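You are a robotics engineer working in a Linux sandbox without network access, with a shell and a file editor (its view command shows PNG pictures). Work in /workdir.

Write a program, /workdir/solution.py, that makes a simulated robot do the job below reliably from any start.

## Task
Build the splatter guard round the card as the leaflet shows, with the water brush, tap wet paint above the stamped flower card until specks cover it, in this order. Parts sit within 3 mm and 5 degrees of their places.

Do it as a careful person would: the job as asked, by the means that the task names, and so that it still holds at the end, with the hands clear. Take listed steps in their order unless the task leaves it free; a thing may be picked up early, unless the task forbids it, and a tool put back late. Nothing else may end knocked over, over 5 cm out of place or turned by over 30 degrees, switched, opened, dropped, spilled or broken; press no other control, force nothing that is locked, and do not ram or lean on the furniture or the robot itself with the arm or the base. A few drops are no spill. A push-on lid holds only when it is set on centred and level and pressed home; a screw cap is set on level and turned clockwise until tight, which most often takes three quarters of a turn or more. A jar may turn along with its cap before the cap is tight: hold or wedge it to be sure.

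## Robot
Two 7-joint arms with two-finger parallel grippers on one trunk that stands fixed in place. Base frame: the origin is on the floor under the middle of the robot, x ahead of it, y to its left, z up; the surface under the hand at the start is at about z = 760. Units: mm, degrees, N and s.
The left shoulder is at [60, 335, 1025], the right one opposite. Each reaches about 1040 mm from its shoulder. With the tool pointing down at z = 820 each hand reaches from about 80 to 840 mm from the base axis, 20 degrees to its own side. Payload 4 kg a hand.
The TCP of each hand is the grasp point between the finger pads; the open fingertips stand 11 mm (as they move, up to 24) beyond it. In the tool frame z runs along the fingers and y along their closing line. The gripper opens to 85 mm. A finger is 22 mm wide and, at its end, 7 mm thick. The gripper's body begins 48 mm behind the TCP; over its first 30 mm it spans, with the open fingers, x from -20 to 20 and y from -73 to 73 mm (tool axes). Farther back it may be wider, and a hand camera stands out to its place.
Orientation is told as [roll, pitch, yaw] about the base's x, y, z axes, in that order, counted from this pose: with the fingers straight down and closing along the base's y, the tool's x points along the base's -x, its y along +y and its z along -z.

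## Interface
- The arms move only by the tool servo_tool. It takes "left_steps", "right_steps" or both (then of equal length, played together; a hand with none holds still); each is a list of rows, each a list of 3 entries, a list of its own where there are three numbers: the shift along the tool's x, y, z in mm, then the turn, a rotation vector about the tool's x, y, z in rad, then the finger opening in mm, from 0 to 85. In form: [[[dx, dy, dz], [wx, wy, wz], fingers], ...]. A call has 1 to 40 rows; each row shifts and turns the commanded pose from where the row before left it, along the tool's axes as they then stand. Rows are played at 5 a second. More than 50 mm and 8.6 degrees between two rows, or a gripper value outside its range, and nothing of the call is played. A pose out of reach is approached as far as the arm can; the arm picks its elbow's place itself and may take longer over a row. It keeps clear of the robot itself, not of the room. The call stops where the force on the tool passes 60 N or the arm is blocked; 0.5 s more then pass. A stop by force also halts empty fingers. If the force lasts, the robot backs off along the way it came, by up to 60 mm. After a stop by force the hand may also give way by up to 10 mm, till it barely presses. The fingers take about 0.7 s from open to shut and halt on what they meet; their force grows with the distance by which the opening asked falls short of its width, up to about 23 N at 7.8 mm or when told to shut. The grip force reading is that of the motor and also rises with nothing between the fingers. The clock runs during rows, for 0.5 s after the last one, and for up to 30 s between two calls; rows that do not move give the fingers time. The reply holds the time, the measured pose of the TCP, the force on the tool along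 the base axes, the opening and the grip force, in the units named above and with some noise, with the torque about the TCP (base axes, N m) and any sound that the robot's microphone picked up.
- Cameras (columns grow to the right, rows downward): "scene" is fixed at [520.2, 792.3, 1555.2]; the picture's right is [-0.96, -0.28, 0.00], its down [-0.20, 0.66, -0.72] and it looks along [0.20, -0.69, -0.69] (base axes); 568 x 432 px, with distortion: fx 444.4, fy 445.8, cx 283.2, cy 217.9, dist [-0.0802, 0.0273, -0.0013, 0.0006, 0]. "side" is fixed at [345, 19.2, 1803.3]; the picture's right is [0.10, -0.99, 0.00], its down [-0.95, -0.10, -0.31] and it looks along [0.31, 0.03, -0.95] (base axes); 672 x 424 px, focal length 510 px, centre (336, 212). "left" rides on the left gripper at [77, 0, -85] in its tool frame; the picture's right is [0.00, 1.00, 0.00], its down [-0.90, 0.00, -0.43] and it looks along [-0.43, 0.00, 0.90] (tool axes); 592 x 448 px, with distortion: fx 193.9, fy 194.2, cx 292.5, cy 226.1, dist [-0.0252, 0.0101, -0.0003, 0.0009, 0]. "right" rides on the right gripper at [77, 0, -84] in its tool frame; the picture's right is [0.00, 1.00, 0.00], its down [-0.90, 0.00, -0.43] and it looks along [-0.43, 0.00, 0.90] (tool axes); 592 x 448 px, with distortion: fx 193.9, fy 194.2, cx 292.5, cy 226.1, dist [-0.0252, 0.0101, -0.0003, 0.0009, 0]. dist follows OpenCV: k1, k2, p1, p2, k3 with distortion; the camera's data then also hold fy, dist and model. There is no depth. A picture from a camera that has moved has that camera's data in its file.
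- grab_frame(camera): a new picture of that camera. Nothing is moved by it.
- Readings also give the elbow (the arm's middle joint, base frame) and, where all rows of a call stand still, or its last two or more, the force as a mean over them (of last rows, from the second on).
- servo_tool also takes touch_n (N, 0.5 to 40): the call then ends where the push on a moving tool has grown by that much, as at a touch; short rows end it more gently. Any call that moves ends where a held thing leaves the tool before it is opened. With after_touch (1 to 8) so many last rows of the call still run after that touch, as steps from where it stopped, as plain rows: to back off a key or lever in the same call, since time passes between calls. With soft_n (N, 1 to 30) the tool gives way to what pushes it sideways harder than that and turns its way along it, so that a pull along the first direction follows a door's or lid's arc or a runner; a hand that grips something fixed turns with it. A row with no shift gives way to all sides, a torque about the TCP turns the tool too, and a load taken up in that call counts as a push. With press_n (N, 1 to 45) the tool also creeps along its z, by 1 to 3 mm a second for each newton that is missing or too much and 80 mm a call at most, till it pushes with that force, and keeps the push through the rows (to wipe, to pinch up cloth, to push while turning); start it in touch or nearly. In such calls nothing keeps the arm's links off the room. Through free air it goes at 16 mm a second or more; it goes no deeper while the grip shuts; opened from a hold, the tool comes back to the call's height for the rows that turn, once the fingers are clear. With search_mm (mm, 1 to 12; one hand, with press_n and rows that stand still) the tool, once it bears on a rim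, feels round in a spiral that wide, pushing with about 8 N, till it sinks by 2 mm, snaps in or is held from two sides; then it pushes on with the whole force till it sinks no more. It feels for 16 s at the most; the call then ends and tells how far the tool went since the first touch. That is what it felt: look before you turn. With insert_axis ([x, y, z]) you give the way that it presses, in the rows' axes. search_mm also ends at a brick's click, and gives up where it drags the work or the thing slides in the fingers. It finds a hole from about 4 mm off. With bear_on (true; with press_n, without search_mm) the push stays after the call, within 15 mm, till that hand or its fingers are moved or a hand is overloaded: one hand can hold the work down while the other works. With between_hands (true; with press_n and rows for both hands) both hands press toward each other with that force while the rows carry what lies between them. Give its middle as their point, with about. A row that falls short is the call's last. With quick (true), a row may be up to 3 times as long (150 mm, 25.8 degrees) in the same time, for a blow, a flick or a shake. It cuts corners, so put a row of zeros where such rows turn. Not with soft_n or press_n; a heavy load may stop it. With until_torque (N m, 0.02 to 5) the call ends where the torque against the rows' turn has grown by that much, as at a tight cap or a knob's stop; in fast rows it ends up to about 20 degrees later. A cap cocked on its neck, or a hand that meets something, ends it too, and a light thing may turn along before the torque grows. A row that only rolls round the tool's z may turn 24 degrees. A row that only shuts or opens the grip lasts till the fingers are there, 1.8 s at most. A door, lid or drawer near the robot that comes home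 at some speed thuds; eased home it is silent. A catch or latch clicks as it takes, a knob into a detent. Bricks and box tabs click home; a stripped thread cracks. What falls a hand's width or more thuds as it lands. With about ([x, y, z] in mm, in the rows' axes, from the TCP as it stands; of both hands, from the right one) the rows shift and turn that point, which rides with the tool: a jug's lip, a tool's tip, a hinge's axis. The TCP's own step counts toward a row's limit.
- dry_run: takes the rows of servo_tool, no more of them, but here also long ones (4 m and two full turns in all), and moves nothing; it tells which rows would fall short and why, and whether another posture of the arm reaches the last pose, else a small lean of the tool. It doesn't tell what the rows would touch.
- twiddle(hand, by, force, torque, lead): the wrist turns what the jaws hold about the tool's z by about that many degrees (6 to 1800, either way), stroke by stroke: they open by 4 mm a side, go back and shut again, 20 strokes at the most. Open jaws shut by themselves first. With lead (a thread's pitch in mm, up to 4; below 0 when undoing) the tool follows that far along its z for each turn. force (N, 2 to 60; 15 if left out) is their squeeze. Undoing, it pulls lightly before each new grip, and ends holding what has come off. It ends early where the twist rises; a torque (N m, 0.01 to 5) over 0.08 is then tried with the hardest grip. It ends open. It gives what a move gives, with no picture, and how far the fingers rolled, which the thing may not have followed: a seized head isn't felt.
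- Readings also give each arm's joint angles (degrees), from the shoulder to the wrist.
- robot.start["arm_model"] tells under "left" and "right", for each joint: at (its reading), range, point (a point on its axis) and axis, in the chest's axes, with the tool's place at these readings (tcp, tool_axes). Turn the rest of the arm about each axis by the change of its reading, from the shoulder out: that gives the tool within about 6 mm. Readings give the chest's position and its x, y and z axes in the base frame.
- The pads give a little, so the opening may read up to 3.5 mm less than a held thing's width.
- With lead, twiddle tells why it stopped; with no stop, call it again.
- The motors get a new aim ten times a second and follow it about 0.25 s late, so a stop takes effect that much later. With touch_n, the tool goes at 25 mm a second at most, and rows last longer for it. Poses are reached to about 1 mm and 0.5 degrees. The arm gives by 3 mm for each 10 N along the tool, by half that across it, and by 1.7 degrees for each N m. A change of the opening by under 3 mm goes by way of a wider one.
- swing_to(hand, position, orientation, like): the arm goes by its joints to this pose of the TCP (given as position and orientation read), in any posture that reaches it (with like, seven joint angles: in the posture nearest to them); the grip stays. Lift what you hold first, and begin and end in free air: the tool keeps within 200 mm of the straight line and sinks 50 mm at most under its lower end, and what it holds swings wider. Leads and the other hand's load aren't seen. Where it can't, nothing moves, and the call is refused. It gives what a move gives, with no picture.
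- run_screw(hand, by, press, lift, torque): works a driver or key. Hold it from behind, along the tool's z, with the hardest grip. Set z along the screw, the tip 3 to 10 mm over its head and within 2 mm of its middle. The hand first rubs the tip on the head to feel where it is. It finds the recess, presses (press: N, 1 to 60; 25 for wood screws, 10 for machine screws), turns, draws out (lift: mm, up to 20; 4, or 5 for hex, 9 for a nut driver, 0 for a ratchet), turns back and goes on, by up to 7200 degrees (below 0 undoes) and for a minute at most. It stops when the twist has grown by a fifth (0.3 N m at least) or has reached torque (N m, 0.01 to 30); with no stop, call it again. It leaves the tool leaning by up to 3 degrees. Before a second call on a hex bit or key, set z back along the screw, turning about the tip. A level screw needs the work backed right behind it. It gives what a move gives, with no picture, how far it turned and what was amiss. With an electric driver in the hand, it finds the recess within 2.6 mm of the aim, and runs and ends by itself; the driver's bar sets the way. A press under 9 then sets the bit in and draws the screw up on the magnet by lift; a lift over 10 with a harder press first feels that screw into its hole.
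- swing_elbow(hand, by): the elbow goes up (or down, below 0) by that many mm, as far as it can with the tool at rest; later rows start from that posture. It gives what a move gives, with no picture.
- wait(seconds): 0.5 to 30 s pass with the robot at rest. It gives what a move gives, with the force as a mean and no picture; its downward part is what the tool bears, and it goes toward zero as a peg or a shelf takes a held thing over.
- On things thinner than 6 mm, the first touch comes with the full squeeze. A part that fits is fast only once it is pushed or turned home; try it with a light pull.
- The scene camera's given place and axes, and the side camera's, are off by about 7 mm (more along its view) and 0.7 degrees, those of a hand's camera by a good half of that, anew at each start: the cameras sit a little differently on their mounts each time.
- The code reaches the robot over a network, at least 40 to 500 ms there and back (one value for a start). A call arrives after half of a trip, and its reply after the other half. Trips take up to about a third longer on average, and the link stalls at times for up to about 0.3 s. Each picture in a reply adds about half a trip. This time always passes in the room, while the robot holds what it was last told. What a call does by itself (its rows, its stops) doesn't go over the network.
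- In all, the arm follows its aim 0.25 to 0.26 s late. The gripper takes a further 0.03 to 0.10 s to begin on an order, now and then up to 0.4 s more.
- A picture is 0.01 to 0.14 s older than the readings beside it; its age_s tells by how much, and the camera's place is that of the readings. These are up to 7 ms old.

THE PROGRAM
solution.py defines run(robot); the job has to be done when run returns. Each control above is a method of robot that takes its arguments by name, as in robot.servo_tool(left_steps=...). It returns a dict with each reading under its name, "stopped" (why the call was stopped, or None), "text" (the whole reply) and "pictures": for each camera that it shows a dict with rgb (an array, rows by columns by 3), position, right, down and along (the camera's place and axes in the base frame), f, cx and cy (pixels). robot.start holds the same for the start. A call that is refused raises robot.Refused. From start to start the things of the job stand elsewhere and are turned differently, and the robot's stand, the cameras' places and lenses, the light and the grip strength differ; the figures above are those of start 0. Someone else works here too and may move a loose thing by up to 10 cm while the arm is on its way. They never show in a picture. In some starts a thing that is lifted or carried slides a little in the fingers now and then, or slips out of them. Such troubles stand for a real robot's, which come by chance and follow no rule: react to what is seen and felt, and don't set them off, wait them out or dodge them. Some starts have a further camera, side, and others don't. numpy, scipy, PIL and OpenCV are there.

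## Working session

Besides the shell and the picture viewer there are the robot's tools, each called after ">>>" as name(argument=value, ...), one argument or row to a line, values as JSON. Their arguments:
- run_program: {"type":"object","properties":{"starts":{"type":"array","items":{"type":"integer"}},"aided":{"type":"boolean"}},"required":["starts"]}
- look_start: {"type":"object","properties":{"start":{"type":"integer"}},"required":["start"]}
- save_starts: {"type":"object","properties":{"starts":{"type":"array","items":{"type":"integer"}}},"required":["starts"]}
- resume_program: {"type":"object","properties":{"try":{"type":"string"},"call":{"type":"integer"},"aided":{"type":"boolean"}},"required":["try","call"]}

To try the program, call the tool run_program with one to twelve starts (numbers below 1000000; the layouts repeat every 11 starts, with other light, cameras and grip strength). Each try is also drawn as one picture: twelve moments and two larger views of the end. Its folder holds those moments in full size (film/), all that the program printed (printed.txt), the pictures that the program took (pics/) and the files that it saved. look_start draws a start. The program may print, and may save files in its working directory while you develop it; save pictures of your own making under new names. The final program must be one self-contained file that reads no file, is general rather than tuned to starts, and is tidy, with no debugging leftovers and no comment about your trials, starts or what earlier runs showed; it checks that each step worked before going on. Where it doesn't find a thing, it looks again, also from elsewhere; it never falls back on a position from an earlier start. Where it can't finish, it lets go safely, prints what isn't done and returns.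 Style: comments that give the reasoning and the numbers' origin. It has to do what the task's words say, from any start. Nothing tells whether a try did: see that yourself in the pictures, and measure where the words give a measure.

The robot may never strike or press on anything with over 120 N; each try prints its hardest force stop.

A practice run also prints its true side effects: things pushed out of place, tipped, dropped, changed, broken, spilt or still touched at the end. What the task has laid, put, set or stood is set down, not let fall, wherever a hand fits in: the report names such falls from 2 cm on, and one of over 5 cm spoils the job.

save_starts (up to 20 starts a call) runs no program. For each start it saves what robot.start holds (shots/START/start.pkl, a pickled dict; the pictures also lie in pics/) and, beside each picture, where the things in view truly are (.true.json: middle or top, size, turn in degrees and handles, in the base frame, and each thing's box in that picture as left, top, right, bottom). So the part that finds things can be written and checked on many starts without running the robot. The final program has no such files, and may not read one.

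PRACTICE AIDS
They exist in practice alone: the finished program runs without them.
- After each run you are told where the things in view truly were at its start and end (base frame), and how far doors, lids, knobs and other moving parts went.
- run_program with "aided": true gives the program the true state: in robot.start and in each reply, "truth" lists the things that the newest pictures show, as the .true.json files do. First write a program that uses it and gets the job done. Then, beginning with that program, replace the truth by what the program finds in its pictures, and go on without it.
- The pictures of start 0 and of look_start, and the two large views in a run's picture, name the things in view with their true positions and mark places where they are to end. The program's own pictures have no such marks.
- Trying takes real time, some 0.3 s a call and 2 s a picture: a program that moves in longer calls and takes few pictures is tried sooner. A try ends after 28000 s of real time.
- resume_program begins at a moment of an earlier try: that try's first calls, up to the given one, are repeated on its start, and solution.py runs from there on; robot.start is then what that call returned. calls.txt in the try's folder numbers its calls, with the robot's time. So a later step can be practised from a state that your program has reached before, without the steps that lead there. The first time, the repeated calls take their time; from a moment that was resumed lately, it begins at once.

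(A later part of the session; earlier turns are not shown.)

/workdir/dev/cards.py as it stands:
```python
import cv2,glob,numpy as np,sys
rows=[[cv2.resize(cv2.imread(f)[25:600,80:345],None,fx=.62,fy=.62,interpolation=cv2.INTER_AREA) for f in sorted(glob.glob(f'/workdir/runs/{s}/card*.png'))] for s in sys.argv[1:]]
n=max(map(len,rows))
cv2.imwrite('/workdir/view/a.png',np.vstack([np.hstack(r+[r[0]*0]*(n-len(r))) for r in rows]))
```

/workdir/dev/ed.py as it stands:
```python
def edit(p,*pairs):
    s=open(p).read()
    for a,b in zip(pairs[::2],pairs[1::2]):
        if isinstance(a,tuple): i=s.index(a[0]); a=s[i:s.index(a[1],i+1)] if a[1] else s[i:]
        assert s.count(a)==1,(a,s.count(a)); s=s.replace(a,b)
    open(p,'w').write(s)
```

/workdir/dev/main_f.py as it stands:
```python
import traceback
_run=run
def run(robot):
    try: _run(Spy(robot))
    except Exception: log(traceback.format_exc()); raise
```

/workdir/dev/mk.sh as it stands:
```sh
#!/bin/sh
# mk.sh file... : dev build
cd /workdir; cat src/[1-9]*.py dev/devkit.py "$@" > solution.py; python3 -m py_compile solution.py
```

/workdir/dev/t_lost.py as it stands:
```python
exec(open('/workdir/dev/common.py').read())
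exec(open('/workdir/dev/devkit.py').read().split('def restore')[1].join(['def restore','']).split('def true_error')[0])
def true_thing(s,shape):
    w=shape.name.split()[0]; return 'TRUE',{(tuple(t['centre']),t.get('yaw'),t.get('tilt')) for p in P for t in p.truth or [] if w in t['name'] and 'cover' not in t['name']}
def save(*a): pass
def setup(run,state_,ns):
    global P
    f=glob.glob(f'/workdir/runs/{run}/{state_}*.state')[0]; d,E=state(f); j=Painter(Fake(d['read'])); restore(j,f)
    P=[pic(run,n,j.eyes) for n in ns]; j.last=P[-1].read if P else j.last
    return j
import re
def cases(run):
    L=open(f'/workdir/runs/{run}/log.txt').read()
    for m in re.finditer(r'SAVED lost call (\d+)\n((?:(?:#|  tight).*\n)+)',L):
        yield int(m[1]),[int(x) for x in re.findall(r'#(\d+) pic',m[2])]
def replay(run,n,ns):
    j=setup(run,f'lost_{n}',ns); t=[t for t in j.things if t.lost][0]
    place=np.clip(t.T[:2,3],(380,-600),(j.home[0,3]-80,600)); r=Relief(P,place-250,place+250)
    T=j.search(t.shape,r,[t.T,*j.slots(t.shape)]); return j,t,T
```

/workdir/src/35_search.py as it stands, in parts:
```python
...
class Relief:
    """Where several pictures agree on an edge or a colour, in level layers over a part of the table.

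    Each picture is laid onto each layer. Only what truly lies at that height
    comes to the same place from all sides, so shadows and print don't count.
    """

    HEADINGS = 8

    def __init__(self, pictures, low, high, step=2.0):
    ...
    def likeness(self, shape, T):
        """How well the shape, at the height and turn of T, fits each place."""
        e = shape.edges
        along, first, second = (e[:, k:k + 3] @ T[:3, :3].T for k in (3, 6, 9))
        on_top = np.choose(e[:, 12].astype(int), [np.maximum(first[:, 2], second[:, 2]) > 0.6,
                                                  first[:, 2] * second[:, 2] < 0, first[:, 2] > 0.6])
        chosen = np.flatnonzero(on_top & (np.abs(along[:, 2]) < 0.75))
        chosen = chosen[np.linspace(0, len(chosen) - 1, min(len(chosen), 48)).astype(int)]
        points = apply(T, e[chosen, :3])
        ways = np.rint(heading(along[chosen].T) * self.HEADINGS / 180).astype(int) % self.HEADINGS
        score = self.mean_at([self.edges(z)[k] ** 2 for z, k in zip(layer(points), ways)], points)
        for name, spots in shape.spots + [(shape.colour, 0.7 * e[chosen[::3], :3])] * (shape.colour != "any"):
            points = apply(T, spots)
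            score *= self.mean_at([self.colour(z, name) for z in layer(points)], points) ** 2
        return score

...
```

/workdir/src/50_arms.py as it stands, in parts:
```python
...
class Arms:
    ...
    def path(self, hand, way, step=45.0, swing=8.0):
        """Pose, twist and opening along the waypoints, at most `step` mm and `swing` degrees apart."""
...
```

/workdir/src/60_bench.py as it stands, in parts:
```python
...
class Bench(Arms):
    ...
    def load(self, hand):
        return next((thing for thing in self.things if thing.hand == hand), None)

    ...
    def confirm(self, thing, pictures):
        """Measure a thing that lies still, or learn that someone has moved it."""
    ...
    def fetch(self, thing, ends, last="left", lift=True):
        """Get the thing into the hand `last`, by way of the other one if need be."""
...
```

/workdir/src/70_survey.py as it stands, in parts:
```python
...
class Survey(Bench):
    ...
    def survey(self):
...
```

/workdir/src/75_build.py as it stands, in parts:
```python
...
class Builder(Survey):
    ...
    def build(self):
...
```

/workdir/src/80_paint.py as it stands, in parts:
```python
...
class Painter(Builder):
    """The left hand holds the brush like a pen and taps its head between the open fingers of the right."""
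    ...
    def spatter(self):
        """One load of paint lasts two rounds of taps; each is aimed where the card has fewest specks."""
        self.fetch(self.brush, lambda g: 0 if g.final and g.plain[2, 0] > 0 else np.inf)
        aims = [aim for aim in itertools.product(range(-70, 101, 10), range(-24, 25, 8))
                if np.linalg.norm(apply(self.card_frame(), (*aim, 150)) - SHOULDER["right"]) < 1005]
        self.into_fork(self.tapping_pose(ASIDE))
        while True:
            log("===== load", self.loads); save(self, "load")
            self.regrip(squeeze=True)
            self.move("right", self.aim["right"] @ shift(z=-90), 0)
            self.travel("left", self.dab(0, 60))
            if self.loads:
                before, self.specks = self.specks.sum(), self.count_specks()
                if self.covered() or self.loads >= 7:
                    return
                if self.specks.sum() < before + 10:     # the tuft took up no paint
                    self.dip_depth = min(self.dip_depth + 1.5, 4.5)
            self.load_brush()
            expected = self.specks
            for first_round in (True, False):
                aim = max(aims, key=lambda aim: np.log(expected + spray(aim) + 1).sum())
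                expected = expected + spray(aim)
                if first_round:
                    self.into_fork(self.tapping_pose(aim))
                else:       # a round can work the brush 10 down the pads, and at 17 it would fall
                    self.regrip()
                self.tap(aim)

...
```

```bash
cd /workdir; cat > dev/t_card2.py <<'EOF'
exec(open('/workdir/dev/t_lost.py').read())
for run in sys.argv[1:]:
    ns=[int(os.path.basename(f)[4:-4]) for f in sorted(glob.glob(f'/workdir/runs/{run}/card*.png'))][:2]
    j=setup(run,'load_',ns)
    for p in P:
        try: j.confirm(j.card,[p])
        except Trouble as e: print(e)
EOF
python3 dev/t_card2.py 072_start{107,132,134,136,138,140,142,111} | cut -c1-150; dev/mk.sh dev/main_f.py; python3 dev/lint.py | grep -v unused
```

```text
  refit card [-1.32  0.47 -0.01  0.    0.    0.37] 0.23 rival []
the card is not where it was
  refit card [-1.4   0.53 -0.03  0.    0.01  0.29] 0.23 rival []
the card is not where it was
  refit card [ 0.86 -0.06  0.14 -0.01 -0.01  0.04] 0.94 rival []
  refit card [ 0.35 -0.2   0.16 -0.01  0.    0.02] 0.92 rival [(array([-1.03, -0.21,  0.67, -0.01, -0.22, -0.01]), 0.97)]
  refit card [-0.97 -0.56 -0.17 -0.01 -0.02 -0.12] 0.96 rival []
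  refit card [ 0.08  0.42 -0.2   0.   -0.01  0.09] 0.97 rival []
  refit card [ 0.43 -0.05 -0.17 -0.   -0.02 -0.13] 0.94 rival []
  refit card [-0.17  0.1  -0.07 -0.   -0.02  0.03] 0.96 rival []
  refit card [-0.16 -0.21 -0.3  -0.01  0.02 -0.05] 0.92 rival []
  refit card [ 0.14  0.32 -0.17  0.   -0.01  0.07] 0.95 rival []
  refit card [-0.37  0.46  0.06 -0.   -0.07 -0.18] 0.94 rival []
  refit card [ 0.07  0.34 -0.02  0.   -0.04  0.1 ] 0.95 rival []
  refit card [-0.22 -0.11 -0.14 -0.   -0.01 -0.2 ] 0.96 rival []
  refit card [ 0.03  0.05 -0.11 -0.   -0.02  0.11] 0.96 rival []
  refit card [ 0.24  0.76 -0.32 -0.01  0.05 -0.09] 0.97 rival []
  refit card [ 0.46  0.16  0.01  0.   -0.07  0.05] 0.94 rival []
unknown self attrs {'HEADINGS'}
```

```bash
cd /workdir; cat > /tmp/e6.py <<'EOF'
exec(open('dev/ed.py').read())
edit('src/80_paint.py','''        self.fetch(self.brush, lambda g: 0 if g.final''','''        if self.checked < self.mishaps and not self.brush.hand:     # a falling brush may have hit the guard
            self.build()
        self.fetch(self.brush, lambda g: 0 if g.final''')
EOF
python3 /tmp/e6.py; dev/mk.sh dev/main_f.py; python3 dev/lint.py | grep -v unused
```

```text
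unknown self attrs {'HEADINGS'}
```

>>> run_program(
  starts=[200,201,202,203,204,205,206,207,208,209,210,211],
  aided=false,
)

```text
start 200: the program ran to its end; ended at 139 s after 88 calls; force stops 0; side effects: none; picture: runs/073_start200/film.png
truly, at the start (base frame, mm): grooved post middle [470.0, -250.0, 778.0], turned 117.0 degrees; long guard panel middle [625.0, -93.0, 805.0], turned -1.0 degrees; grooved post middle [603.0, -244.0, 783.0], turned -79.0 degrees; long guard panel middle [625.0, -131.0, 805.0], turned -1.0 degrees; short guard panel middle [620.0, -169.0, 798.0], turned -1.0 degrees; wooden guard brace middle [618.0, -405.0, 765.0], turned 169.0 degrees; wooden tapping rod middle [619.0, -293.0, 786.0], turned -91.0 degrees; water brush middle [660.0, 16.0, 770.0], turned 90.0 degrees; stamped flower card middle [693.0, 178.0, 763.0], its own corners [[585.0, 222.0, 763.0], [586.0, 133.0, 763.0], [802.0, 135.0, 763.0], [801.0, 223.0, 763.0]], 100% lying open; small project board middle [620.0, -193.0, 773.0], turned -91.0 degrees; water brush head middle [590.0, 16.0, 770.0], turned 90.0 degrees; sponge middle [795.0, -425.0, 776.0]
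truly, at the end (base frame, mm): grooved post middle [470.0, -250.0, 778.0], turned 117.0 degrees; long guard panel middle [625.0, -93.0, 805.0], turned -1.0 degrees; grooved post middle [603.0, -244.0, 783.0], turned -79.0 degrees; long guard panel middle [625.0, -131.0, 805.0], turned -1.0 degrees; short guard panel middle [620.0, -169.0, 798.0], turned -1.0 degrees; wooden guard brace middle [618.0, -405.0, 765.0], turned 169.0 degrees; wooden tapping rod middle [619.0, -293.0, 786.0], turned -91.0 degrees; water brush middle [660.0, 16.0, 770.0], turned 90.0 degrees; stamped flower card middle [693.0, 178.0, 763.0], its own corners [[585.0, 222.0, 763.0], [586.0, 133.0, 763.0], [802.0, 135.0, 763.0], [801.0, 223.0, 763.0]], 100% lying open; small project board middle [620.0, -193.0, 773.0], turned -91.0 degrees; porcelain palette middle [670.0, 435.0, 771.0], turned -55.0 degrees; water brush head middle [590.0, 16.0, 770.0], turned 90.0 degrees; water brush tuft middle [559.0, 16.0, 770.0], turned to 0.0 degrees (shut 0.0, open 65.0); rinse jar middle [850.0, -150.0, 801.0], turned -90.0 degrees; paper towel middle [825.0, -280.0, 760.0], its own corners [[771.0, -219.0, 760.0], [760.0, -329.0, 760.0], [879.0, -341.0, 760.0], [890.0, -232.0, 760.0]], 100% lying open; pink ink pad lid middle [812.0, 745.0, 774.0], turned -87.0 degrees
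truly, parts that move: water brush tuft turns from 0 (shut) to 65 (open) degrees: 0 at the start, 0 to 0 on the way, 0 at the end; heat tool switch slides from 0 (shut) to 8 (open) mm: 0 at the start, 0 to 0 on the way, 0 at the end
Giving up: the card is not to be found. Not done: finding the things, building the guard, spattering the card, the last check of the guard.

start 201: the program ran to its end; ended at 167 s after 90 calls; force stops 0; side effects: none; picture: runs/073_start201/film.png
truly, at the start (base frame, mm): grooved post middle [653.0, -344.0, 801.0], turned 88.0 degrees; long guard panel middle [591.0, -85.0, 805.0], turned 0.0 degrees; grooved post middle [608.0, -352.0, 801.0], turned -80.0 degrees; long guard panel middle [591.0, -123.0, 805.0], turned 0.0 degrees; short guard panel middle [587.0, -161.0, 798.0], turned 0.0 degrees; wooden guard brace middle [587.0, -250.0, 774.0], turned 0.0 degrees; wooden tapping rod middle [587.0, -286.0, 786.0], turned -90.0 degrees; water brush middle [610.0, 16.0, 770.0], turned 90.0 degrees; stamped flower card middle [643.0, 178.0, 763.0], its own corners [[535.0, 222.0, 763.0], [536.0, 133.0, 763.0], [752.0, 135.0, 763.0], [751.0, 223.0, 763.0]], 100% lying open; water brush head middle [540.0, 16.0, 770.0], turned 90.0 degrees; small project board middle [587.0, -185.0, 773.0], turned -90.0 degrees; sponge middle [745.0, -425.0, 776.0]; paper towel middle [775.0, -280.0, 760.0], its own corners [[721.0, -219.0, 760.0], [710.0, -329.0, 760.0], [829.0, -341.0, 760.0], [840.0, -232.0, 760.0]], 100% lying open; water jug middle [890.0, -410.0, 832.0], turned -30.0 degrees
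truly, at the end (base frame, mm): grooved post middle [653.0, -344.0, 801.0], turned 88.0 degrees; long guard panel middle [591.0, -85.0, 805.0], turned 0.0 degrees; grooved post middle [608.0, -352.0, 801.0], turned -80.0 degrees; long guard panel middle [591.0, -123.0, 805.0], turned 0.0 degrees; short guard panel middle [587.0, -161.0, 798.0], turned 0.0 degrees; wooden guard brace middle [587.0, -250.0, 774.0], turned 0.0 degrees; wooden tapping rod middle [587.0, -286.0, 786.0], turned -90.0 degrees; water brush middle [610.0, 16.0, 770.0], turned 90.0 degrees; stamped flower card middle [643.0, 178.0, 763.0], its own corners [[535.0, 222.0, 763.0], [536.0, 133.0, 763.0], [752.0, 135.0, 763.0], [751.0, 223.0, 763.0]], 100% lying open; small project board middle [587.0, -185.0, 773.0], turned -90.0 degrees; porcelain palette middle [620.0, 435.0, 771.0], turned -55.0 degrees; water brush tuft middle [509.0, 16.0, 770.0], turned to 0.0 degrees (shut 0.0, open 65.0); water brush head middle [540.0, 16.0, 770.0], turned 90.0 degrees; rinse jar middle [800.0, -150.0, 801.0], turned -90.0 degrees; paper towel middle [775.0, -280.0, 760.0], its own corners [[721.0, -219.0, 760.0], [710.0, -329.0, 760.0], [829.0, -341.0, 760.0], [840.0, -232.0, 760.0]], 100% lying open; pink ink pad lid middle [762.0, 745.0, 774.0], turned -87.0 degrees
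truly, parts that move: water brush tuft turns from 0 (shut) to 65 (open) degrees: 0 at the start, 0 to 0 on the way, 0 at the end; white lamp head turns from 0 (shut) to 35 (open) degrees: -0 at the start, -0 to -0 on the way, -0 at the end
Giving up: the card is not to be found. Not done: finding the things, building the guard, spattering the card, the last check of the guard.

start 202: the program ran to its end; ended at 156 s after 88 calls; force stops 0; side effects: none; picture: runs/073_start202/film.png
truly, at the start (base frame, mm): grooved post middle [552.0, -289.0, 801.0], turned -176.0 degrees; long guard panel middle [627.0, -41.0, 805.0], turned 0.0 degrees; grooved post middle [628.0, -324.0, 801.0], turned 136.0 degrees; long guard panel middle [627.0, -79.0, 805.0], turned 0.0 degrees; short guard panel middle [623.0, -117.0, 798.0], turned 0.0 degrees; wooden guard brace middle [622.0, -206.0, 774.0], turned 0.0 degrees; wooden tapping rod middle [622.0, -241.0, 786.0], turned -90.0 degrees; water brush middle [660.0, 66.0, 770.0], turned 90.0 degrees; stamped flower card middle [693.0, 228.0, 763.0], its own corners [[585.0, 272.0, 763.0], [586.0, 183.0, 763.0], [802.0, 185.0, 763.0], [801.0, 273.0, 763.0]], 100% lying open; water brush head middle [590.0, 66.0, 770.0], turned 90.0 degrees; small project board middle [623.0, -141.0, 773.0], turned -90.0 degrees; sponge middle [795.0, -375.0, 776.0]; paper towel middle [825.0, -230.0, 760.0], its own corners [[771.0, -169.0, 760.0], [760.0, -279.0, 760.0], [879.0, -291.0, 760.0], [890.0, -182.0, 760.0]], 100% lying open
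truly, at the end (base frame, mm): grooved post middle [552.0, -289.0, 801.0], turned -176.0 degrees; long guard panel middle [627.0, -41.0, 805.0], turned 0.0 degrees; grooved post middle [628.0, -324.0, 801.0], turned 136.0 degrees; long guard panel middle [627.0, -79.0, 805.0], turned 0.0 degrees; short guard panel middle [623.0, -117.0, 798.0], turned 0.0 degrees; wooden guard brace middle [622.0, -206.0, 774.0], turned 0.0 degrees; wooden tapping rod middle [622.0, -241.0, 786.0], turned -90.0 degrees; water brush middle [660.0, 66.0, 770.0], turned 90.0 degrees; stamped flower card middle [693.0, 228.0, 763.0], its own corners [[585.0, 272.0, 763.0], [586.0, 183.0, 763.0], [802.0, 185.0, 763.0], [801.0, 273.0, 763.0]], 100% lying open; small project board middle [623.0, -141.0, 773.0], turned -90.0 degrees; porcelain palette middle [670.0, 485.0, 771.0], turned -55.0 degrees; water brush tuft middle [559.0, 66.0, 770.0], turned to 0.0 degrees (shut 0.0, open 65.0); water brush head middle [590.0, 66.0, 770.0], turned 90.0 degrees; rinse jar middle [850.0, -100.0, 801.0], turned -90.0 degrees; paper towel middle [825.0, -230.0, 760.0], its own corners [[771.0, -169.0, 760.0], [760.0, -279.0, 760.0], [879.0, -291.0, 760.0], [890.0, -182.0, 760.0]], 100% lying open; blank card middle [865.0, 685.0, 760.0], its own corners [[756.0, 725.0, 760.0], [759.0, 637.0, 760.0], [975.0, 644.0, 760.0], [972.0, 733.0, 760.0]], 100% lying open
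truly, parts that move: water brush tuft turns from 0 (shut) to 65 (open) degrees: 0 at the start, 0 to 0 on the way, 0 at the end
Giving up: the card is not to be found. Not done: finding the things, building the guard, spattering the card, the last check of the guard.

start 203: the program ran to its end; ended at 141 s after 88 calls; force stops 0; side effects: none; picture: runs/073_start203/film.png
truly, at the start (base frame, mm): grooved post middle [562.0, -167.0, 810.0], turned 177.0 degrees; long guard panel middle [591.0, -35.0, 805.0], turned 0.0 degrees; grooved post middle [663.0, -213.0, 796.0], turned -179.0 degrees; long guard panel middle [591.0, -73.0, 805.0], turned 0.0 degrees; short guard panel middle [587.0, -111.0, 798.0], turned 0.0 degrees; wooden guard brace middle [551.0, -308.0, 765.0], turned 176.0 degrees; wooden tapping rod middle [587.0, -235.0, 786.0], turned -90.0 degrees; water brush middle [610.0, 66.0, 770.0], turned 90.0 degrees; stamped flower card middle [643.0, 228.0, 763.0], its own corners [[535.0, 272.0, 763.0], [536.0, 183.0, 763.0], [752.0, 185.0, 763.0], [751.0, 273.0, 763.0]], 100% lying open; water brush head middle [540.0, 66.0, 770.0], turned 90.0 degrees; cutting mat middle [701.0, 300.0, 761.0], turned -90.0 degrees; green guard rail middle [776.0, 229.0, 770.0], turned -90.0 degrees; small project board middle [587.0, -135.0, 773.0], turned -90.0 degrees; porcelain palette middle [620.0, 485.0, 771.0], turned -55.0 degrees; splatter guard leaflet middle [884.0, 310.0, 902.0], turned -90.0 degrees; sponge middle [745.0, -375.0, 776.0]
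truly, at the end (base frame, mm): grooved post middle [562.0, -167.0, 810.0], turned 177.0 degrees; long guard panel middle [591.0, -35.0, 805.0], turned 0.0 degrees; grooved post middle [663.0, -213.0, 796.0], turned -179.0 degrees; long guard panel middle [591.0, -73.0, 805.0], turned 0.0 degrees; short guard panel middle [587.0, -111.0, 798.0], turned 0.0 degrees; wooden guard brace middle [551.0, -308.0, 765.0], turned 176.0 degrees; wooden tapping rod middle [587.0, -235.0, 786.0], turned -90.0 degrees; water brush middle [610.0, 66.0, 770.0], turned 90.0 degrees; stamped flower card middle [643.0, 228.0, 763.0], its own corners [[535.0, 272.0, 763.0], [536.0, 183.0, 763.0], [752.0, 185.0, 763.0], [751.0, 273.0, 763.0]], 100% lying open; small project board middle [587.0, -135.0, 773.0], turned -90.0 degrees; porcelain palette middle [620.0, 485.0, 771.0], turned -55.0 degrees; water brush tuft middle [509.0, 66.0, 770.0], turned to 0.0 degrees (shut 0.0, open 65.0); water brush head middle [540.0, 66.0, 770.0], turned 90.0 degrees; rinse jar middle [800.0, -100.0, 801.0], turned -90.0 degrees; paper towel middle [775.0, -230.0, 760.0], its own corners [[721.0, -169.0, 760.0], [710.0, -279.0, 760.0], [829.0, -291.0, 760.0], [840.0, -182.0, 760.0]], 100% lying open; blank card middle [815.0, 685.0, 760.0], its own corners [[706.0, 725.0, 760.0], [709.0, 637.0, 760.0], [925.0, 644.0, 760.0], [922.0, 733.0, 760.0]], 100% lying open
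truly, parts that move: water brush tuft turns from 0 (shut) to 65 (open) degrees: 0 at the start, 0 to 0 on the way, 0 at the end
Giving up: the card is not to be found. Not done: finding the things, building the guard, spattering the card, the last check of the guard.

start 204: the program ran to its end; ended at 139 s after 88 calls; force stops 0; side effects: none; picture: runs/073_start204/film.png
truly, at the start (base frame, mm): grooved post middle [547.0, -291.0, 801.0], turned -94.0 degrees; long guard panel middle [588.0, -38.0, 805.0], turned -1.0 degrees; grooved post middle [567.0, -150.0, 810.0], turned -134.0 degrees; long guard panel middle [587.0, -76.0, 805.0], turned -1.0 degrees; short guard panel middle [582.0, -114.0, 798.0], turned -1.0 degrees; wooden guard brace middle [580.0, -203.0, 774.0], turned -1.0 degrees; wooden tapping rod middle [580.0, -239.0, 786.0], turned -91.0 degrees; water brush middle [610.0, 66.0, 770.0], turned 90.0 degrees; stamped flower card middle [643.0, 228.0, 763.0], its own corners [[535.0, 272.0, 763.0], [536.0, 183.0, 763.0], [752.0, 185.0, 763.0], [751.0, 273.0, 763.0]], 100% lying open; water brush head middle [540.0, 66.0, 770.0], turned 90.0 degrees; cutting mat middle [701.0, 300.0, 761.0], turned -90.0 degrees; green guard rail middle [776.0, 229.0, 770.0], turned -90.0 degrees; small project board middle [582.0, -138.0, 773.0], turned -91.0 degrees; rinse jar middle [800.0, -100.0, 801.0], turned -90.0 degrees; brush cover middle [856.0, 44.0, 771.0], turned 20.0 degrees; splatter guard leaflet middle [884.0, 310.0, 902.0], turned -90.0 degrees
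truly, at the end (base frame, mm): grooved post middle [547.0, -291.0, 801.0], turned -94.0 degrees; long guard panel middle [588.0, -38.0, 805.0], turned -1.0 degrees; grooved post middle [567.0, -150.0, 810.0], turned -134.0 degrees; long guard panel middle [587.0, -76.0, 805.0], turned -1.0 degrees; short guard panel middle [582.0, -114.0, 798.0], turned -1.0 degrees; wooden guard brace middle [580.0, -203.0, 774.0], turned -1.0 degrees; wooden tapping rod middle [580.0, -239.0, 786.0], turned -91.0 degrees; water brush middle [610.0, 66.0, 770.0], turned 90.0 degrees; stamped flower card middle [643.0, 228.0, 763.0], its own corners [[535.0, 272.0, 763.0], [536.0, 183.0, 763.0], [752.0, 185.0, 763.0], [751.0, 273.0, 763.0]], 100% lying open; small project board middle [582.0, -138.0, 773.0], turned -91.0 degrees; porcelain palette middle [620.0, 485.0, 771.0], turned -55.0 degrees; water brush tuft middle [509.0, 66.0, 770.0], turned to 0.0 degrees (shut 0.0, open 65.0); water brush head middle [540.0, 66.0, 770.0], turned 90.0 degrees; paper towel middle [775.0, -230.0, 760.0], its own corners [[721.0, -169.0, 760.0], [710.0, -279.0, 760.0], [829.0, -291.0, 760.0], [840.0, -182.0, 760.0]], 100% lying open; rinse jar middle [800.0, -100.0, 801.0], turned -90.0 degrees; blank card middle [815.0, 685.0, 760.0], its own corners [[706.0, 725.0, 760.0], [709.0, 637.0, 760.0], [925.0, 644.0, 760.0], [922.0, 733.0, 760.0]], 100% lying open
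truly, parts that move: water brush tuft turns from 0 (shut) to 65 (open) degrees: 0 at the start, 0 to 0 on the way, 0 at the end
Giving up: the card is not to be found. Not done: finding the things, building the guard, spattering the card, the last check of the guard.

start 205: the program ran to its end; ended at 168 s after 88 calls; force stops 0; side effects: none; picture: runs/073_start205/film.png
truly, at the start (base frame, mm): grooved post middle [561.0, -348.0, 801.0], turned -150.0 degrees; long guard panel middle [641.0, -85.0, 805.0], turned 0.0 degrees; grooved post middle [708.0, -336.0, 801.0], turned -3.0 degrees; long guard panel middle [641.0, -123.0, 805.0], turned 0.0 degrees; short guard panel middle [637.0, -161.0, 798.0], turned 0.0 degrees; wooden guard brace middle [637.0, -250.0, 774.0], turned 0.0 degrees; wooden tapping rod middle [637.0, -286.0, 786.0], turned -90.0 degrees; water brush middle [660.0, 16.0, 770.0], turned 90.0 degrees; stamped flower card middle [693.0, 178.0, 763.0], its own corners [[585.0, 222.0, 763.0], [586.0, 133.0, 763.0], [802.0, 135.0, 763.0], [801.0, 223.0, 763.0]], 100% lying open; water brush head middle [590.0, 16.0, 770.0], turned 90.0 degrees; small project board middle [637.0, -185.0, 773.0], turned -90.0 degrees; cutting mat middle [751.0, 250.0, 761.0], turned -90.0 degrees
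truly, at the end (base frame, mm): grooved post middle [561.0, -348.0, 801.0], turned -150.0 degrees; long guard panel middle [641.0, -85.0, 805.0], turned 0.0 degrees; grooved post middle [708.0, -336.0, 801.0], turned -3.0 degrees; long guard panel middle [641.0, -123.0, 805.0], turned 0.0 degrees; short guard panel middle [637.0, -161.0, 798.0], turned 0.0 degrees; wooden guard brace middle [637.0, -250.0, 774.0], turned 0.0 degrees; wooden tapping rod middle [637.0, -286.0, 786.0], turned -90.0 degrees; water brush middle [660.0, 16.0, 770.0], turned 90.0 degrees; stamped flower card middle [693.0, 178.0, 763.0], its own corners [[585.0, 222.0, 763.0], [586.0, 133.0, 763.0], [802.0, 135.0, 763.0], [801.0, 223.0, 763.0]], 100% lying open; small project board middle [637.0, -185.0, 773.0], turned -90.0 degrees; porcelain palette middle [670.0, 435.0, 771.0], turned -55.0 degrees; water brush tuft middle [559.0, 16.0, 770.0], turned to 0.0 degrees (shut 0.0, open 65.0); water brush head middle [590.0, 16.0, 770.0], turned 90.0 degrees; paper towel middle [825.0, -280.0, 760.0], its own corners [[771.0, -219.0, 760.0], [760.0, -329.0, 760.0], [879.0, -341.0, 760.0], [890.0, -232.0, 760.0]], 100% lying open; rinse jar middle [850.0, -150.0, 801.0], turned -90.0 degrees; pink ink pad lid middle [812.0, 745.0, 774.0], turned -87.0 degrees
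truly, parts that move: water brush tuft turns from 0 (shut) to 65 (open) degrees: 0 at the start, 0 to 0 on the way, 0 at the end
Giving up: the card is not to be found. Not done: finding the things, building the guard, spattering the card, the last check of the guard.

start 206: the program ran to its end; ended at 146 s after 88 calls; force stops 0; side effects: none; picture: runs/073_start206/film.png
truly, at the start (base frame, mm): grooved post middle [520.0, -170.0, 795.0], turned 9.0 degrees; long guard panel middle [590.0, 1.0, 805.0], turned -2.0 degrees; grooved post middle [669.0, -153.0, 810.0], turned 10.0 degrees; long guard panel middle [589.0, -37.0, 805.0], turned -2.0 degrees; short guard panel middle [583.0, -75.0, 798.0], turned -2.0 degrees; wooden guard brace middle [536.0, -299.0, 765.0], turned -6.0 degrees; wooden tapping rod middle [579.0, -199.0, 786.0], turned -92.0 degrees; water brush middle [610.0, 116.0, 770.0], turned 90.0 degrees; stamped flower card middle [643.0, 278.0, 763.0], its own corners [[535.0, 322.0, 763.0], [536.0, 233.0, 763.0], [752.0, 235.0, 763.0], [751.0, 323.0, 763.0]], 100% lying open; water brush head middle [540.0, 116.0, 770.0], turned 90.0 degrees; small project board middle [582.0, -99.0, 773.0], turned -92.0 degrees; sponge middle [745.0, -325.0, 776.0]; paper towel middle [775.0, -180.0, 760.0], its own corners [[721.0, -119.0, 760.0], [710.0, -229.0, 760.0], [829.0, -241.0, 760.0], [840.0, -132.0, 760.0]], 100% lying open
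truly, at the end (base frame, mm): grooved post middle [520.0, -170.0, 795.0], turned 9.0 degrees; long guard panel middle [590.0, 1.0, 805.0], turned -2.0 degrees; grooved post middle [669.0, -153.0, 810.0], turned 10.0 degrees; long guard panel middle [589.0, -37.0, 805.0], turned -2.0 degrees; short guard panel middle [583.0, -75.0, 798.0], turned -2.0 degrees; wooden guard brace middle [536.0, -299.0, 765.0], turned -6.0 degrees; wooden tapping rod middle [579.0, -199.0, 786.0], turned -92.0 degrees; water brush middle [610.0, 116.0, 770.0], turned 90.0 degrees; stamped flower card middle [643.0, 278.0, 763.0], its own corners [[535.0, 322.0, 763.0], [536.0, 233.0, 763.0], [752.0, 235.0, 763.0], [751.0, 323.0, 763.0]], 100% lying open; small project board middle [582.0, -99.0, 773.0], turned -92.0 degrees; porcelain palette middle [620.0, 535.0, 771.0], turned -55.0 degrees; water brush tuft middle [509.0, 116.0, 770.0], turned to 0.0 degrees (shut 0.0, open 65.0); water brush head middle [540.0, 116.0, 770.0], turned 90.0 degrees; paper towel middle [775.0, -180.0, 760.0], its own corners [[721.0, -119.0, 760.0], [710.0, -229.0, 760.0], [829.0, -241.0, 760.0], [840.0, -132.0, 760.0]], 100% lying open; rinse jar middle [800.0, -50.0, 801.0], turned -90.0 degrees; cutting mat middle [701.0, 350.0, 761.0], turned -90.0 degrees
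truly, parts that move: water brush tuft turns from 0 (shut) to 65 (open) degrees: 0 at the start, 0 to 0 on the way, 0 at the end
Giving up: the card is not to be found. Not done: finding the things, building the guard, spattering the card, the last check of the guard.

start 207: the program ran to its end; ended at 1511 s after 721 calls; force stops 0; side effects: none; picture: runs/073_start207/film.png
truly, at the start (base frame, mm): grooved post middle [622.0, -355.0, 801.0], turned -130.0 degrees; long guard panel middle [586.0, -103.0, 805.0], turned 0.0 degrees; grooved post middle [558.0, -364.0, 801.0], turned -77.0 degrees; long guard panel middle [586.0, -141.0, 805.0], turned 0.0 degrees; short guard panel middle [582.0, -179.0, 798.0], turned 0.0 degrees; wooden guard brace middle [583.0, -268.0, 774.0], turned 0.0 degrees; wooden tapping rod middle [583.0, -303.0, 786.0], turned -90.0 degrees; water brush middle [610.0, 16.0, 770.0], turned 90.0 degrees; stamped flower card middle [643.0, 178.0, 763.0], its own corners [[535.0, 222.0, 763.0], [536.0, 133.0, 763.0], [752.0, 135.0, 763.0], [751.0, 223.0, 763.0]], 100% lying open; water brush head middle [540.0, 16.0, 770.0], turned 90.0 degrees; cutting mat middle [701.0, 250.0, 761.0], turned -90.0 degrees; small project board middle [582.0, -203.0, 773.0], turned -90.0 degrees; green guard rail middle [776.0, 179.0, 770.0], turned -90.0 degrees; sponge middle [745.0, -425.0, 776.0]; splatter guard leaflet middle [884.0, 260.0, 902.0], turned -90.0 degrees; porcelain palette middle [620.0, 435.0, 771.0], turned -55.0 degrees
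truly, at the end (base frame, mm): grooved post middle [776.0, 259.0, 808.0], turned 0.0 degrees; long guard panel middle [664.0, 259.0, 799.0], turned 0.0 degrees; grooved post middle [775.0, 98.0, 808.0], turned 0.0 degrees; long guard panel middle [663.0, 99.0, 799.0], turned 0.0 degrees; short guard panel middle [775.0, 179.0, 806.0], turned 90.0 degrees; wooden guard brace middle [775.0, 178.0, 842.0], turned 90.0 degrees; wooden tapping rod middle [595.0, 179.0, 823.0], turned 180.0 degrees; water brush middle [609.0, 15.0, 770.0], turned 90.0 degrees; stamped flower card middle [643.0, 178.0, 763.0], its own corners [[535.0, 222.0, 763.0], [535.0, 133.0, 763.0], [751.0, 135.0, 763.0], [751.0, 223.0, 763.0]], 100% lying open; water brush head middle [540.0, 16.0, 770.0], turned 89.0 degrees; cutting mat middle [701.0, 250.0, 761.0], turned -90.0 degrees; water brush tuft middle [508.0, 16.0, 770.0], turned to 0.3 degrees (shut 0.0, open 65.0); green guard rail middle [776.0, 179.0, 770.0], turned -91.0 degrees; rinse jar middle [800.0, -150.0, 801.0], turned -90.0 degrees; brush cover middle [856.0, -6.0, 771.0], turned 20.0 degrees; small project board middle [582.0, -203.0, 773.0], turned -90.0 degrees
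truly, parts that move: water brush tuft turns from 0 (shut) to 65 (open) degrees: 0 at the start, 0 to 0.4 on the way, 0.3 at the end; black lamp head turns from 0 (shut) to 35 (open) degrees: -0 at the start, -0 to -0 on the way, -0 at the end; white lamp head turns from 0 (shut) to 35 (open) degrees: -0 at the start, -0 to -0 on the way, -0 at the end
Done: finding the things.
Done: building the guard.
Not done in full: some of the card still has few specks.
Done: spattering the card.
Done: the last check of the guard.

start 208: the program ran to its end; ended at 154 s after 88 calls; force stops 0; side effects: none; picture: runs/073_start208/film.png
truly, at the start (base frame, mm): grooved post middle [500.0, -215.0, 799.0], turned -10.0 degrees; long guard panel middle [591.0, -35.0, 805.0], turned 0.0 degrees; grooved post middle [657.0, -153.0, 812.0], turned -90.0 degrees; long guard panel middle [591.0, -73.0, 805.0], turned 0.0 degrees; short guard panel middle [587.0, -111.0, 798.0], turned 0.0 degrees; wooden guard brace middle [583.0, -355.0, 765.0], turned -42.0 degrees; wooden tapping rod middle [587.0, -235.0, 786.0], turned -89.0 degrees; water brush middle [610.0, 66.0, 770.0], turned 90.0 degrees; stamped flower card middle [643.0, 229.0, 763.0], its own corners [[535.0, 272.0, 763.0], [536.0, 183.0, 763.0], [752.0, 185.0, 763.0], [751.0, 274.0, 763.0]], 100% lying open; water brush head middle [540.0, 66.0, 770.0], turned 90.0 degrees; small project board middle [587.0, -135.0, 773.0], turned -90.0 degrees
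truly, at the end (base frame, mm): grooved post middle [500.0, -215.0, 799.0], turned -10.0 degrees; long guard panel middle [591.0, -35.0, 805.0], turned 0.0 degrees; grooved post middle [657.0, -153.0, 812.0], turned -90.0 degrees; long guard panel middle [591.0, -73.0, 805.0], turned 0.0 degrees; short guard panel middle [587.0, -111.0, 798.0], turned 0.0 degrees; wooden guard brace middle [583.0, -355.0, 765.0], turned -42.0 degrees; wooden tapping rod middle [587.0, -235.0, 786.0], turned -89.0 degrees; water brush middle [610.0, 66.0, 770.0], turned 90.0 degrees; stamped flower card middle [643.0, 229.0, 763.0], its own corners [[535.0, 272.0, 763.0], [536.0, 183.0, 763.0], [752.0, 185.0, 763.0], [751.0, 274.0, 763.0]], 100% lying open; small project board middle [587.0, -135.0, 773.0], turned -90.0 degrees; porcelain palette middle [620.0, 485.0, 771.0], turned -55.0 degrees; water brush tuft middle [509.0, 66.0, 770.0], turned to 0.0 degrees (shut 0.0, open 65.0); water brush head middle [540.0, 66.0, 770.0], turned 90.0 degrees; rinse jar middle [800.0, -100.0, 801.0], turned -90.0 degrees; paper towel middle [775.0, -230.0, 760.0], its own corners [[721.0, -169.0, 760.0], [710.0, -278.0, 760.0], [829.0, -291.0, 760.0], [840.0, -182.0, 760.0]], 100% lying open; blank card middle [815.0, 685.0, 760.0], its own corners [[706.0, 725.0, 760.0], [709.0, 637.0, 760.0], [924.0, 645.0, 760.0], [921.0, 733.0, 760.0]], 100% lying open
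truly, parts that move: water brush tuft turns from 0 (shut) to 65 (open) degrees: 0 at the start, 0 to 0 on the way, 0 at the end
Giving up: the card is not to be found. Not done: finding the things, building the guard, spattering the card, the last check of the guard.

start 209: the program ran to its end; ended at 153 s after 88 calls; force stops 0; side effects: none; picture: runs/073_start209/film.png
truly, at the start (base frame, mm): grooved post middle [617.0, -103.0, 812.0], turned -90.0 degrees; long guard panel middle [691.0, 15.0, 805.0], turned 0.0 degrees; grooved post middle [618.0, -248.0, 801.0], turned -38.0 degrees; long guard panel middle [691.0, -23.0, 805.0], turned 0.0 degrees; short guard panel middle [687.0, -61.0, 798.0], turned 0.0 degrees; wooden guard brace middle [687.0, -150.0, 774.0], turned 0.0 degrees; wooden tapping rod middle [687.0, -186.0, 786.0], turned -90.0 degrees; water brush middle [710.0, 116.0, 770.0], turned 90.0 degrees; stamped flower card middle [743.0, 279.0, 763.0], its own corners [[635.0, 322.0, 763.0], [636.0, 233.0, 763.0], [852.0, 235.0, 763.0], [851.0, 324.0, 763.0]], 100% lying open; water brush head middle [640.0, 116.0, 770.0], turned 90.0 degrees; small project board middle [687.0, -85.0, 773.0], turned -90.0 degrees; sponge middle [845.0, -325.0, 776.0]; paper towel middle [875.0, -180.0, 760.0], its own corners [[821.0, -119.0, 760.0], [810.0, -228.0, 760.0], [929.0, -241.0, 760.0], [940.0, -132.0, 760.0]], 100% lying open; cutting mat middle [801.0, 350.0, 761.0], turned -90.0 degrees
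truly, at the end (base frame, mm): grooved post middle [617.0, -103.0, 812.0], turned -90.0 degrees; long guard panel middle [691.0, 15.0, 805.0], turned 0.0 degrees; grooved post middle [618.0, -248.0, 801.0], turned -38.0 degrees; long guard panel middle [691.0, -23.0, 805.0], turned 0.0 degrees; short guard panel middle [687.0, -61.0, 798.0], turned 0.0 degrees; wooden guard brace middle [687.0, -150.0, 774.0], turned 0.0 degrees; wooden tapping rod middle [687.0, -186.0, 786.0], turned -90.0 degrees; water brush middle [710.0, 116.0, 770.0], turned 90.0 degrees; stamped flower card middle [743.0, 279.0, 763.0], its own corners [[635.0, 322.0, 763.0], [636.0, 233.0, 763.0], [852.0, 235.0, 763.0], [851.0, 324.0, 763.0]], 100% lying open; small project board middle [687.0, -85.0, 773.0], turned -90.0 degrees; porcelain palette middle [720.0, 535.0, 771.0], turned -55.0 degrees; water brush tuft middle [609.0, 116.0, 770.0], turned to 0.0 degrees (shut 0.0, open 65.0); water brush head middle [640.0, 116.0, 770.0], turned 90.0 degrees; paper towel middle [875.0, -180.0, 760.0], its own corners [[821.0, -119.0, 760.0], [810.0, -228.0, 760.0], [929.0, -241.0, 760.0], [940.0, -132.0, 760.0]], 100% lying open; rinse jar middle [900.0, -50.0, 801.0], turned -90.0 degrees; cutting mat middle [801.0, 350.0, 761.0], turned -90.0 degrees
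truly, parts that move: water brush tuft turns from 0 (shut) to 65 (open) degrees: 0 at the start, 0 to 0 on the way, 0 at the end
Giving up: the card is not to be found. Not done: finding the things, building the guard, spattering the card, the last check of the guard.

start 210: the program ran to its end; ended at 184 s after 88 calls; force stops 0; side effects: none; picture: runs/073_start210/film.png
truly, at the start (base frame, mm): grooved post middle [741.0, -101.0, 774.0], turned -85.0 degrees; long guard panel middle [596.0, 8.0, 805.0], turned 0.0 degrees; grooved post middle [607.0, -244.0, 801.0], turned 145.0 degrees; long guard panel middle [595.0, -30.0, 805.0], turned 0.0 degrees; short guard panel middle [591.0, -68.0, 798.0], turned 0.0 degrees; wooden guard brace middle [591.0, -158.0, 774.0], turned 0.0 degrees; wooden tapping rod middle [591.0, -193.0, 786.0], turned -90.0 degrees; water brush middle [610.0, 116.0, 770.0], turned 90.0 degrees; stamped flower card middle [643.0, 278.0, 763.0], its own corners [[535.0, 322.0, 763.0], [536.0, 233.0, 763.0], [752.0, 235.0, 763.0], [751.0, 323.0, 763.0]], 100% lying open; water brush head middle [540.0, 116.0, 770.0], turned 90.0 degrees; small project board middle [591.0, -92.0, 773.0], turned -90.0 degrees; cutting mat middle [701.0, 350.0, 761.0], turned -90.0 degrees; sponge middle [745.0, -325.0, 776.0]; green guard rail middle [776.0, 279.0, 770.0], turned -90.0 degrees; paper towel middle [775.0, -180.0, 760.0], its own corners [[721.0, -119.0, 760.0], [710.0, -229.0, 760.0], [829.0, -241.0, 760.0], [840.0, -132.0, 760.0]], 100% lying open; black lamp head middle [905.0, 42.0, 1188.0], turned to -0.0 degrees (shut 0.0, open 35.0)
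truly, at the end (base frame, mm): grooved post middle [741.0, -101.0, 774.0], turned -85.0 degrees; long guard panel middle [596.0, 8.0, 805.0], turned 0.0 degrees; grooved post middle [607.0, -244.0, 801.0], turned 145.0 degrees; long guard panel middle [595.0, -30.0, 805.0], turned 0.0 degrees; short guard panel middle [591.0, -68.0, 798.0], turned 0.0 degrees; wooden guard brace middle [591.0, -158.0, 774.0], turned 0.0 degrees; wooden tapping rod middle [591.0, -193.0, 786.0], turned -90.0 degrees; water brush middle [610.0, 116.0, 770.0], turned 90.0 degrees; stamped flower card middle [643.0, 278.0, 763.0], its own corners [[535.0, 322.0, 763.0], [536.0, 233.0, 763.0], [752.0, 235.0, 763.0], [751.0, 323.0, 763.0]], 100% lying open; small project board middle [591.0, -92.0, 773.0], turned -90.0 degrees; porcelain palette middle [620.0, 535.0, 771.0], turned -55.0 degrees; water brush tuft middle [509.0, 116.0, 770.0], turned to 0.0 degrees (shut 0.0, open 65.0); water brush head middle [540.0, 116.0, 770.0], turned 90.0 degrees; paper towel middle [775.0, -180.0, 760.0], its own corners [[721.0, -119.0, 760.0], [710.0, -229.0, 760.0], [829.0, -241.0, 760.0], [840.0, -132.0, 760.0]], 100% lying open; rinse jar middle [800.0, -50.0, 801.0], turned -90.0 degrees; cutting mat middle [701.0, 350.0, 761.0], turned -90.0 degrees
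truly, parts that move: black lamp head turns from 0 (shut) to 35 (open) degrees: -0 at the start, -0 to -0 on the way, -0 at the end; water brush tuft turns from 0 (shut) to 65 (open) degrees: 0 at the start, 0 to 0 on the way, 0 at the end
Giving up: the card is not to be found. Not done: finding the things, building the guard, spattering the card, the last check of the guard.

start 211: the program ran to its end; ended at 167 s after 90 calls; force stops 0; side effects: none; picture: runs/073_start211/film.png
truly, at the start (base frame, mm): grooved post middle [470.0, -250.0, 778.0], turned 117.0 degrees; long guard panel middle [625.0, -93.0, 805.0], turned -1.0 degrees; grooved post middle [603.0, -244.0, 783.0], turned -79.0 degrees; long guard panel middle [625.0, -131.0, 805.0], turned -1.0 degrees; short guard panel middle [620.0, -169.0, 798.0], turned -1.0 degrees; wooden guard brace middle [618.0, -405.0, 765.0], turned 169.0 degrees; wooden tapping rod middle [619.0, -293.0, 786.0], turned -91.0 degrees; water brush middle [660.0, 16.0, 770.0], turned 90.0 degrees; stamped flower card middle [693.0, 178.0, 763.0], its own corners [[585.0, 222.0, 763.0], [586.0, 133.0, 763.0], [802.0, 135.0, 763.0], [801.0, 223.0, 763.0]], 100% lying open; water brush head middle [590.0, 16.0, 770.0], turned 90.0 degrees; cutting mat middle [751.0, 250.0, 761.0], turned -90.0 degrees; small project board middle [620.0, -193.0, 773.0], turned -91.0 degrees; green guard rail middle [826.0, 179.0, 770.0], turned -90.0 degrees; sponge middle [795.0, -425.0, 776.0]; rinse jar middle [850.0, -150.0, 801.0], turned -90.0 degrees
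truly, at the end (base frame, mm): grooved post middle [470.0, -250.0, 778.0], turned 117.0 degrees; long guard panel middle [625.0, -93.0, 805.0], turned -1.0 degrees; grooved post middle [603.0, -244.0, 783.0], turned -79.0 degrees; long guard panel middle [625.0, -131.0, 805.0], turned -1.0 degrees; short guard panel middle [620.0, -169.0, 798.0], turned -1.0 degrees; wooden guard brace middle [618.0, -405.0, 765.0], turned 169.0 degrees; wooden tapping rod middle [619.0, -293.0, 786.0], turned -91.0 degrees; water brush middle [660.0, 16.0, 770.0], turned 90.0 degrees; stamped flower card middle [693.0, 178.0, 763.0], its own corners [[585.0, 222.0, 763.0], [586.0, 133.0, 763.0], [802.0, 135.0, 763.0], [801.0, 223.0, 763.0]], 100% lying open; small project board middle [620.0, -193.0, 773.0], turned -91.0 degrees; porcelain palette middle [670.0, 435.0, 771.0], turned -55.0 degrees; water brush tuft middle [559.0, 16.0, 770.0], turned to 0.0 degrees (shut 0.0, open 65.0); water brush head middle [590.0, 16.0, 770.0], turned 90.0 degrees; rinse jar middle [850.0, -150.0, 801.0], turned -90.0 degrees; paper towel middle [825.0, -280.0, 760.0], its own corners [[771.0, -219.0, 760.0], [760.0, -329.0, 760.0], [879.0, -341.0, 760.0], [890.0, -232.0, 760.0]], 100% lying open; pink ink pad lid middle [812.0, 745.0, 774.0], turned -87.0 degrees
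truly, parts that move: water brush tuft turns from 0 (shut) to 65 (open) degrees: 0 at the start, 0 to 0 on the way, 0 at the end; white lamp head turns from 0 (shut) to 35 (open) degrees: -0 at the start, -0 to -0 on the way, -0 at the end
Giving up: the card is not to be found. Not done: finding the things, building the guard, spattering the card, the last check of the guard.
```

```bash
cd /workdir; cat > /tmp/e7.py <<'EOF'
exec(open('dev/ed.py').read())
edit('src/35_search.py','* (shape.colour != "any"):','* (shape.colour in ("wood", "teal")):')
EOF
python3 /tmp/e7.py
cat > dev/t_replay.py <<'EOF'
# replays the survey of recorded tries
exec(open('/workdir/dev/t_lost.py').read())
import multiprocessing as mp
P=[]
class Replay:
    Refused=KeyError
    def __init__(s,run):
        s.fs=sorted(glob.glob(f'/workdir/runs/{run}/p[0-9]*.pkl')); s.k=0; s.start=s.next()['read']
    def next(s): return pickle.load(open(s.fs[s.k],'rb'))
    def grab_frame(s,camera):
        r=s.next(); s.k+=1; assert camera in r['pictures'],'diverged'; return r
    def servo_tool(s,**kw): return dict(s.next()['read'],stopped=None)
    swing_elbow=servo_tool
def one(run):
    global log
    out=[]; log=lambda *a: a[0]=='search' and out.append(f'{a[1][:5]} {a[2]:.2f}')
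    try: Painter(Replay(run)).survey()
    except Exception as e: out.append(repr(e))
    return run+' '+' '.join(out)
with mp.Pool(2) as p:
    for o in p.imap(one,sys.argv[1:]): print(o)
EOF
time python3 dev/t_replay.py 072_start{107,132,133,134,136,138,140,142,111} 073_start207
grep "===== load\|  specks\|MISHAP\|tap pose (-\?[0-9]*, -\?[0-9]\{1,2\})" runs/073_start207/log.txt | uniq | sed 's/array//g;s/  */ /g;s/, /,/g' | awk '{printf "%s%s", ($1=="=====")?"\n":" ", $0}' | cut -c1-260; python3 dev/cards.py 073_start207
```

```text
072_start107 rail 0.87 card 0.95 palet 0.91 brush 0.93 board 0.67 jar 0.92 long  0.81 long  0.72 short 0.88 rod 0.74 brace 0.90 post 0.87 post 0.86
072_start132 rail 0.88 card 0.95 palet 0.88 brush 0.90 board 0.65 jar 0.90 long  0.79 long  0.76 short 0.82 rod 0.76 brace 0.82 post 0.89 post 0.74
072_start133 rail 0.85 card 0.95 palet 0.91 brush 0.88 board 0.71 jar 0.89 long  0.78 long  0.65 short 0.87 rod 0.78 brace 0.86 post 0.86 post 0.83
072_start134 rail 0.85 card 0.94 palet 0.83 brush 0.93 board 0.70 jar 0.91 long  0.78 long  0.77 short 0.81 rod 0.76 brace 0.94 post 0.88 post 0.84
072_start136 rail 0.81 card 0.94 palet 0.80 brush 0.88 board 0.72 jar 0.91 long  0.89 long  0.81 short 0.91 rod 0.79 brace 0.89 post 0.93 post 0.85
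072_start138 rail 0.86 card 0.94 palet 0.82 brush 0.89 board 0.73 jar 0.89 long  0.83 long  0.82 short 0.88 rod 0.79 brace 0.86 post 0.93 post 0.85
072_start140 rail 0.89 card 0.94 palet 0.84 brush 0.93 board 0.70 jar 0.84 long  0.79 long  0.78 short 0.84 rod 0.68 brace 0.83 post 0.83 post 0.83
072_start142 rail 0.85 card 0.93 palet 0.84 brush 0.90 board 0.63 jar 0.87 long  0.73 long  0.69 short 0.76 rod 0.63 brace 0.82 post 0.82 post 0.75
072_start111 rail 0.91 card 0.94 palet 0.86 brush 0.93 board 0.71 jar 0.91 long  0.79 long  0.77 short 0.84 rod 0.80 brace 0.84 post 0.88 post 0.85
073_start207 rail 0.89 card 0.92 palet 0.84 brush 0.90 board 0.64 jar 0.81 long  0.81 long  0.69 short 0.74 rod 0.60 brace 0.85 post 0.91 post 0.29 AttributeError("'Replay' object has no attribute 'swing_to'")

===== load 0  tap pose (20,0) 175  tap pose (80,8) 150
===== load 1  specks 41 new 41 mid [19. 2.] sd [30. 20.] cells [[0,2,3,6,2,0],[0,1,3,5,7,0],[0,1,3,5,2,1]] shares [[8,9,3,9,9,0],[4,9,3,9,9,9],[8,9,3,9,9,9]]  tap pose (-50,0) 130  tap pose (90,0) 145
===== load 2  specks 44 new 7 mid [-12. -12.] sd [31. 16.] cells [[0,1,4,7,2,0],[0,2,4,4,7,0],[0,1,4,5,2,1]] shares [[8,9,4,9,9,0],[4,9,4,9,9,9],[8,9,4,9,9,9]]  tap pose (-50,0) 130  tap pose (90,0) 145
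===== load 3  specks 77 new 39 mid [53. 14.] sd [58. 16.] cells [[1,2,3,7,4,1],[1,2,3,4,13,4],[5,2,3,6,12,4]] shares [[8,9,3,9,9,0],[5,9,3,9,9,9],[8,9,3,9,9,9]]  tap pose (-40,-8) 140  tap pose (30,0) 175
===== load 4  specks 80 new 5 mid [44. 14.] sd [52. 16.] cells [[0,1,4,8,4,1],[1,1,4,4,13,5],[5,3,2,6,13,5]] shares [[8,9,3,9,9,0],[4,9,3,9,9,9],[8,9,3,9,9,9]]  tap pose (-40,-8) 140  tap pose (40,0) 170
===== load 5  specks 87 new 6 mid [57. 13.] sd [76. 13.] cells [[1,1,4,8,5,1],[1,2,3,4,13,6],[6,2,4,6,14,6]] shares [[8,9,4,9,9,0],[4,9,4,9,9,9],[8,9,4,9,9,9]]  tap pose (-40,-8) 145  tap pose (30,0) 175
===== load 6  specks 93 new 12 mid [-50. -3.] sd [30. 17.] cells [[1,1,5,8,4,1],[4,7,3,5,13,5],[5,2,5,6,12,6]] shares [[8,9,4,9,9,0],[4,9,4,9,9,9],[8,9,4,9,9,9]]  tap pose (-40,-8) 140  tap pose (70,-8) 155
===== load 7  specks 108 new 19 mid [-60. 3.] sd [27. 17.] cells [[1,3,4,9,5,1],[7,9,2,8,12,5],[8,6,5,6,12,5]] shares [[8,9,3,9,9,0],[4,9,3,9,9,9],[8,9,3,9,9,9]]
real	2m17.553s
user	4m24.074s
sys	0m4.886s
```

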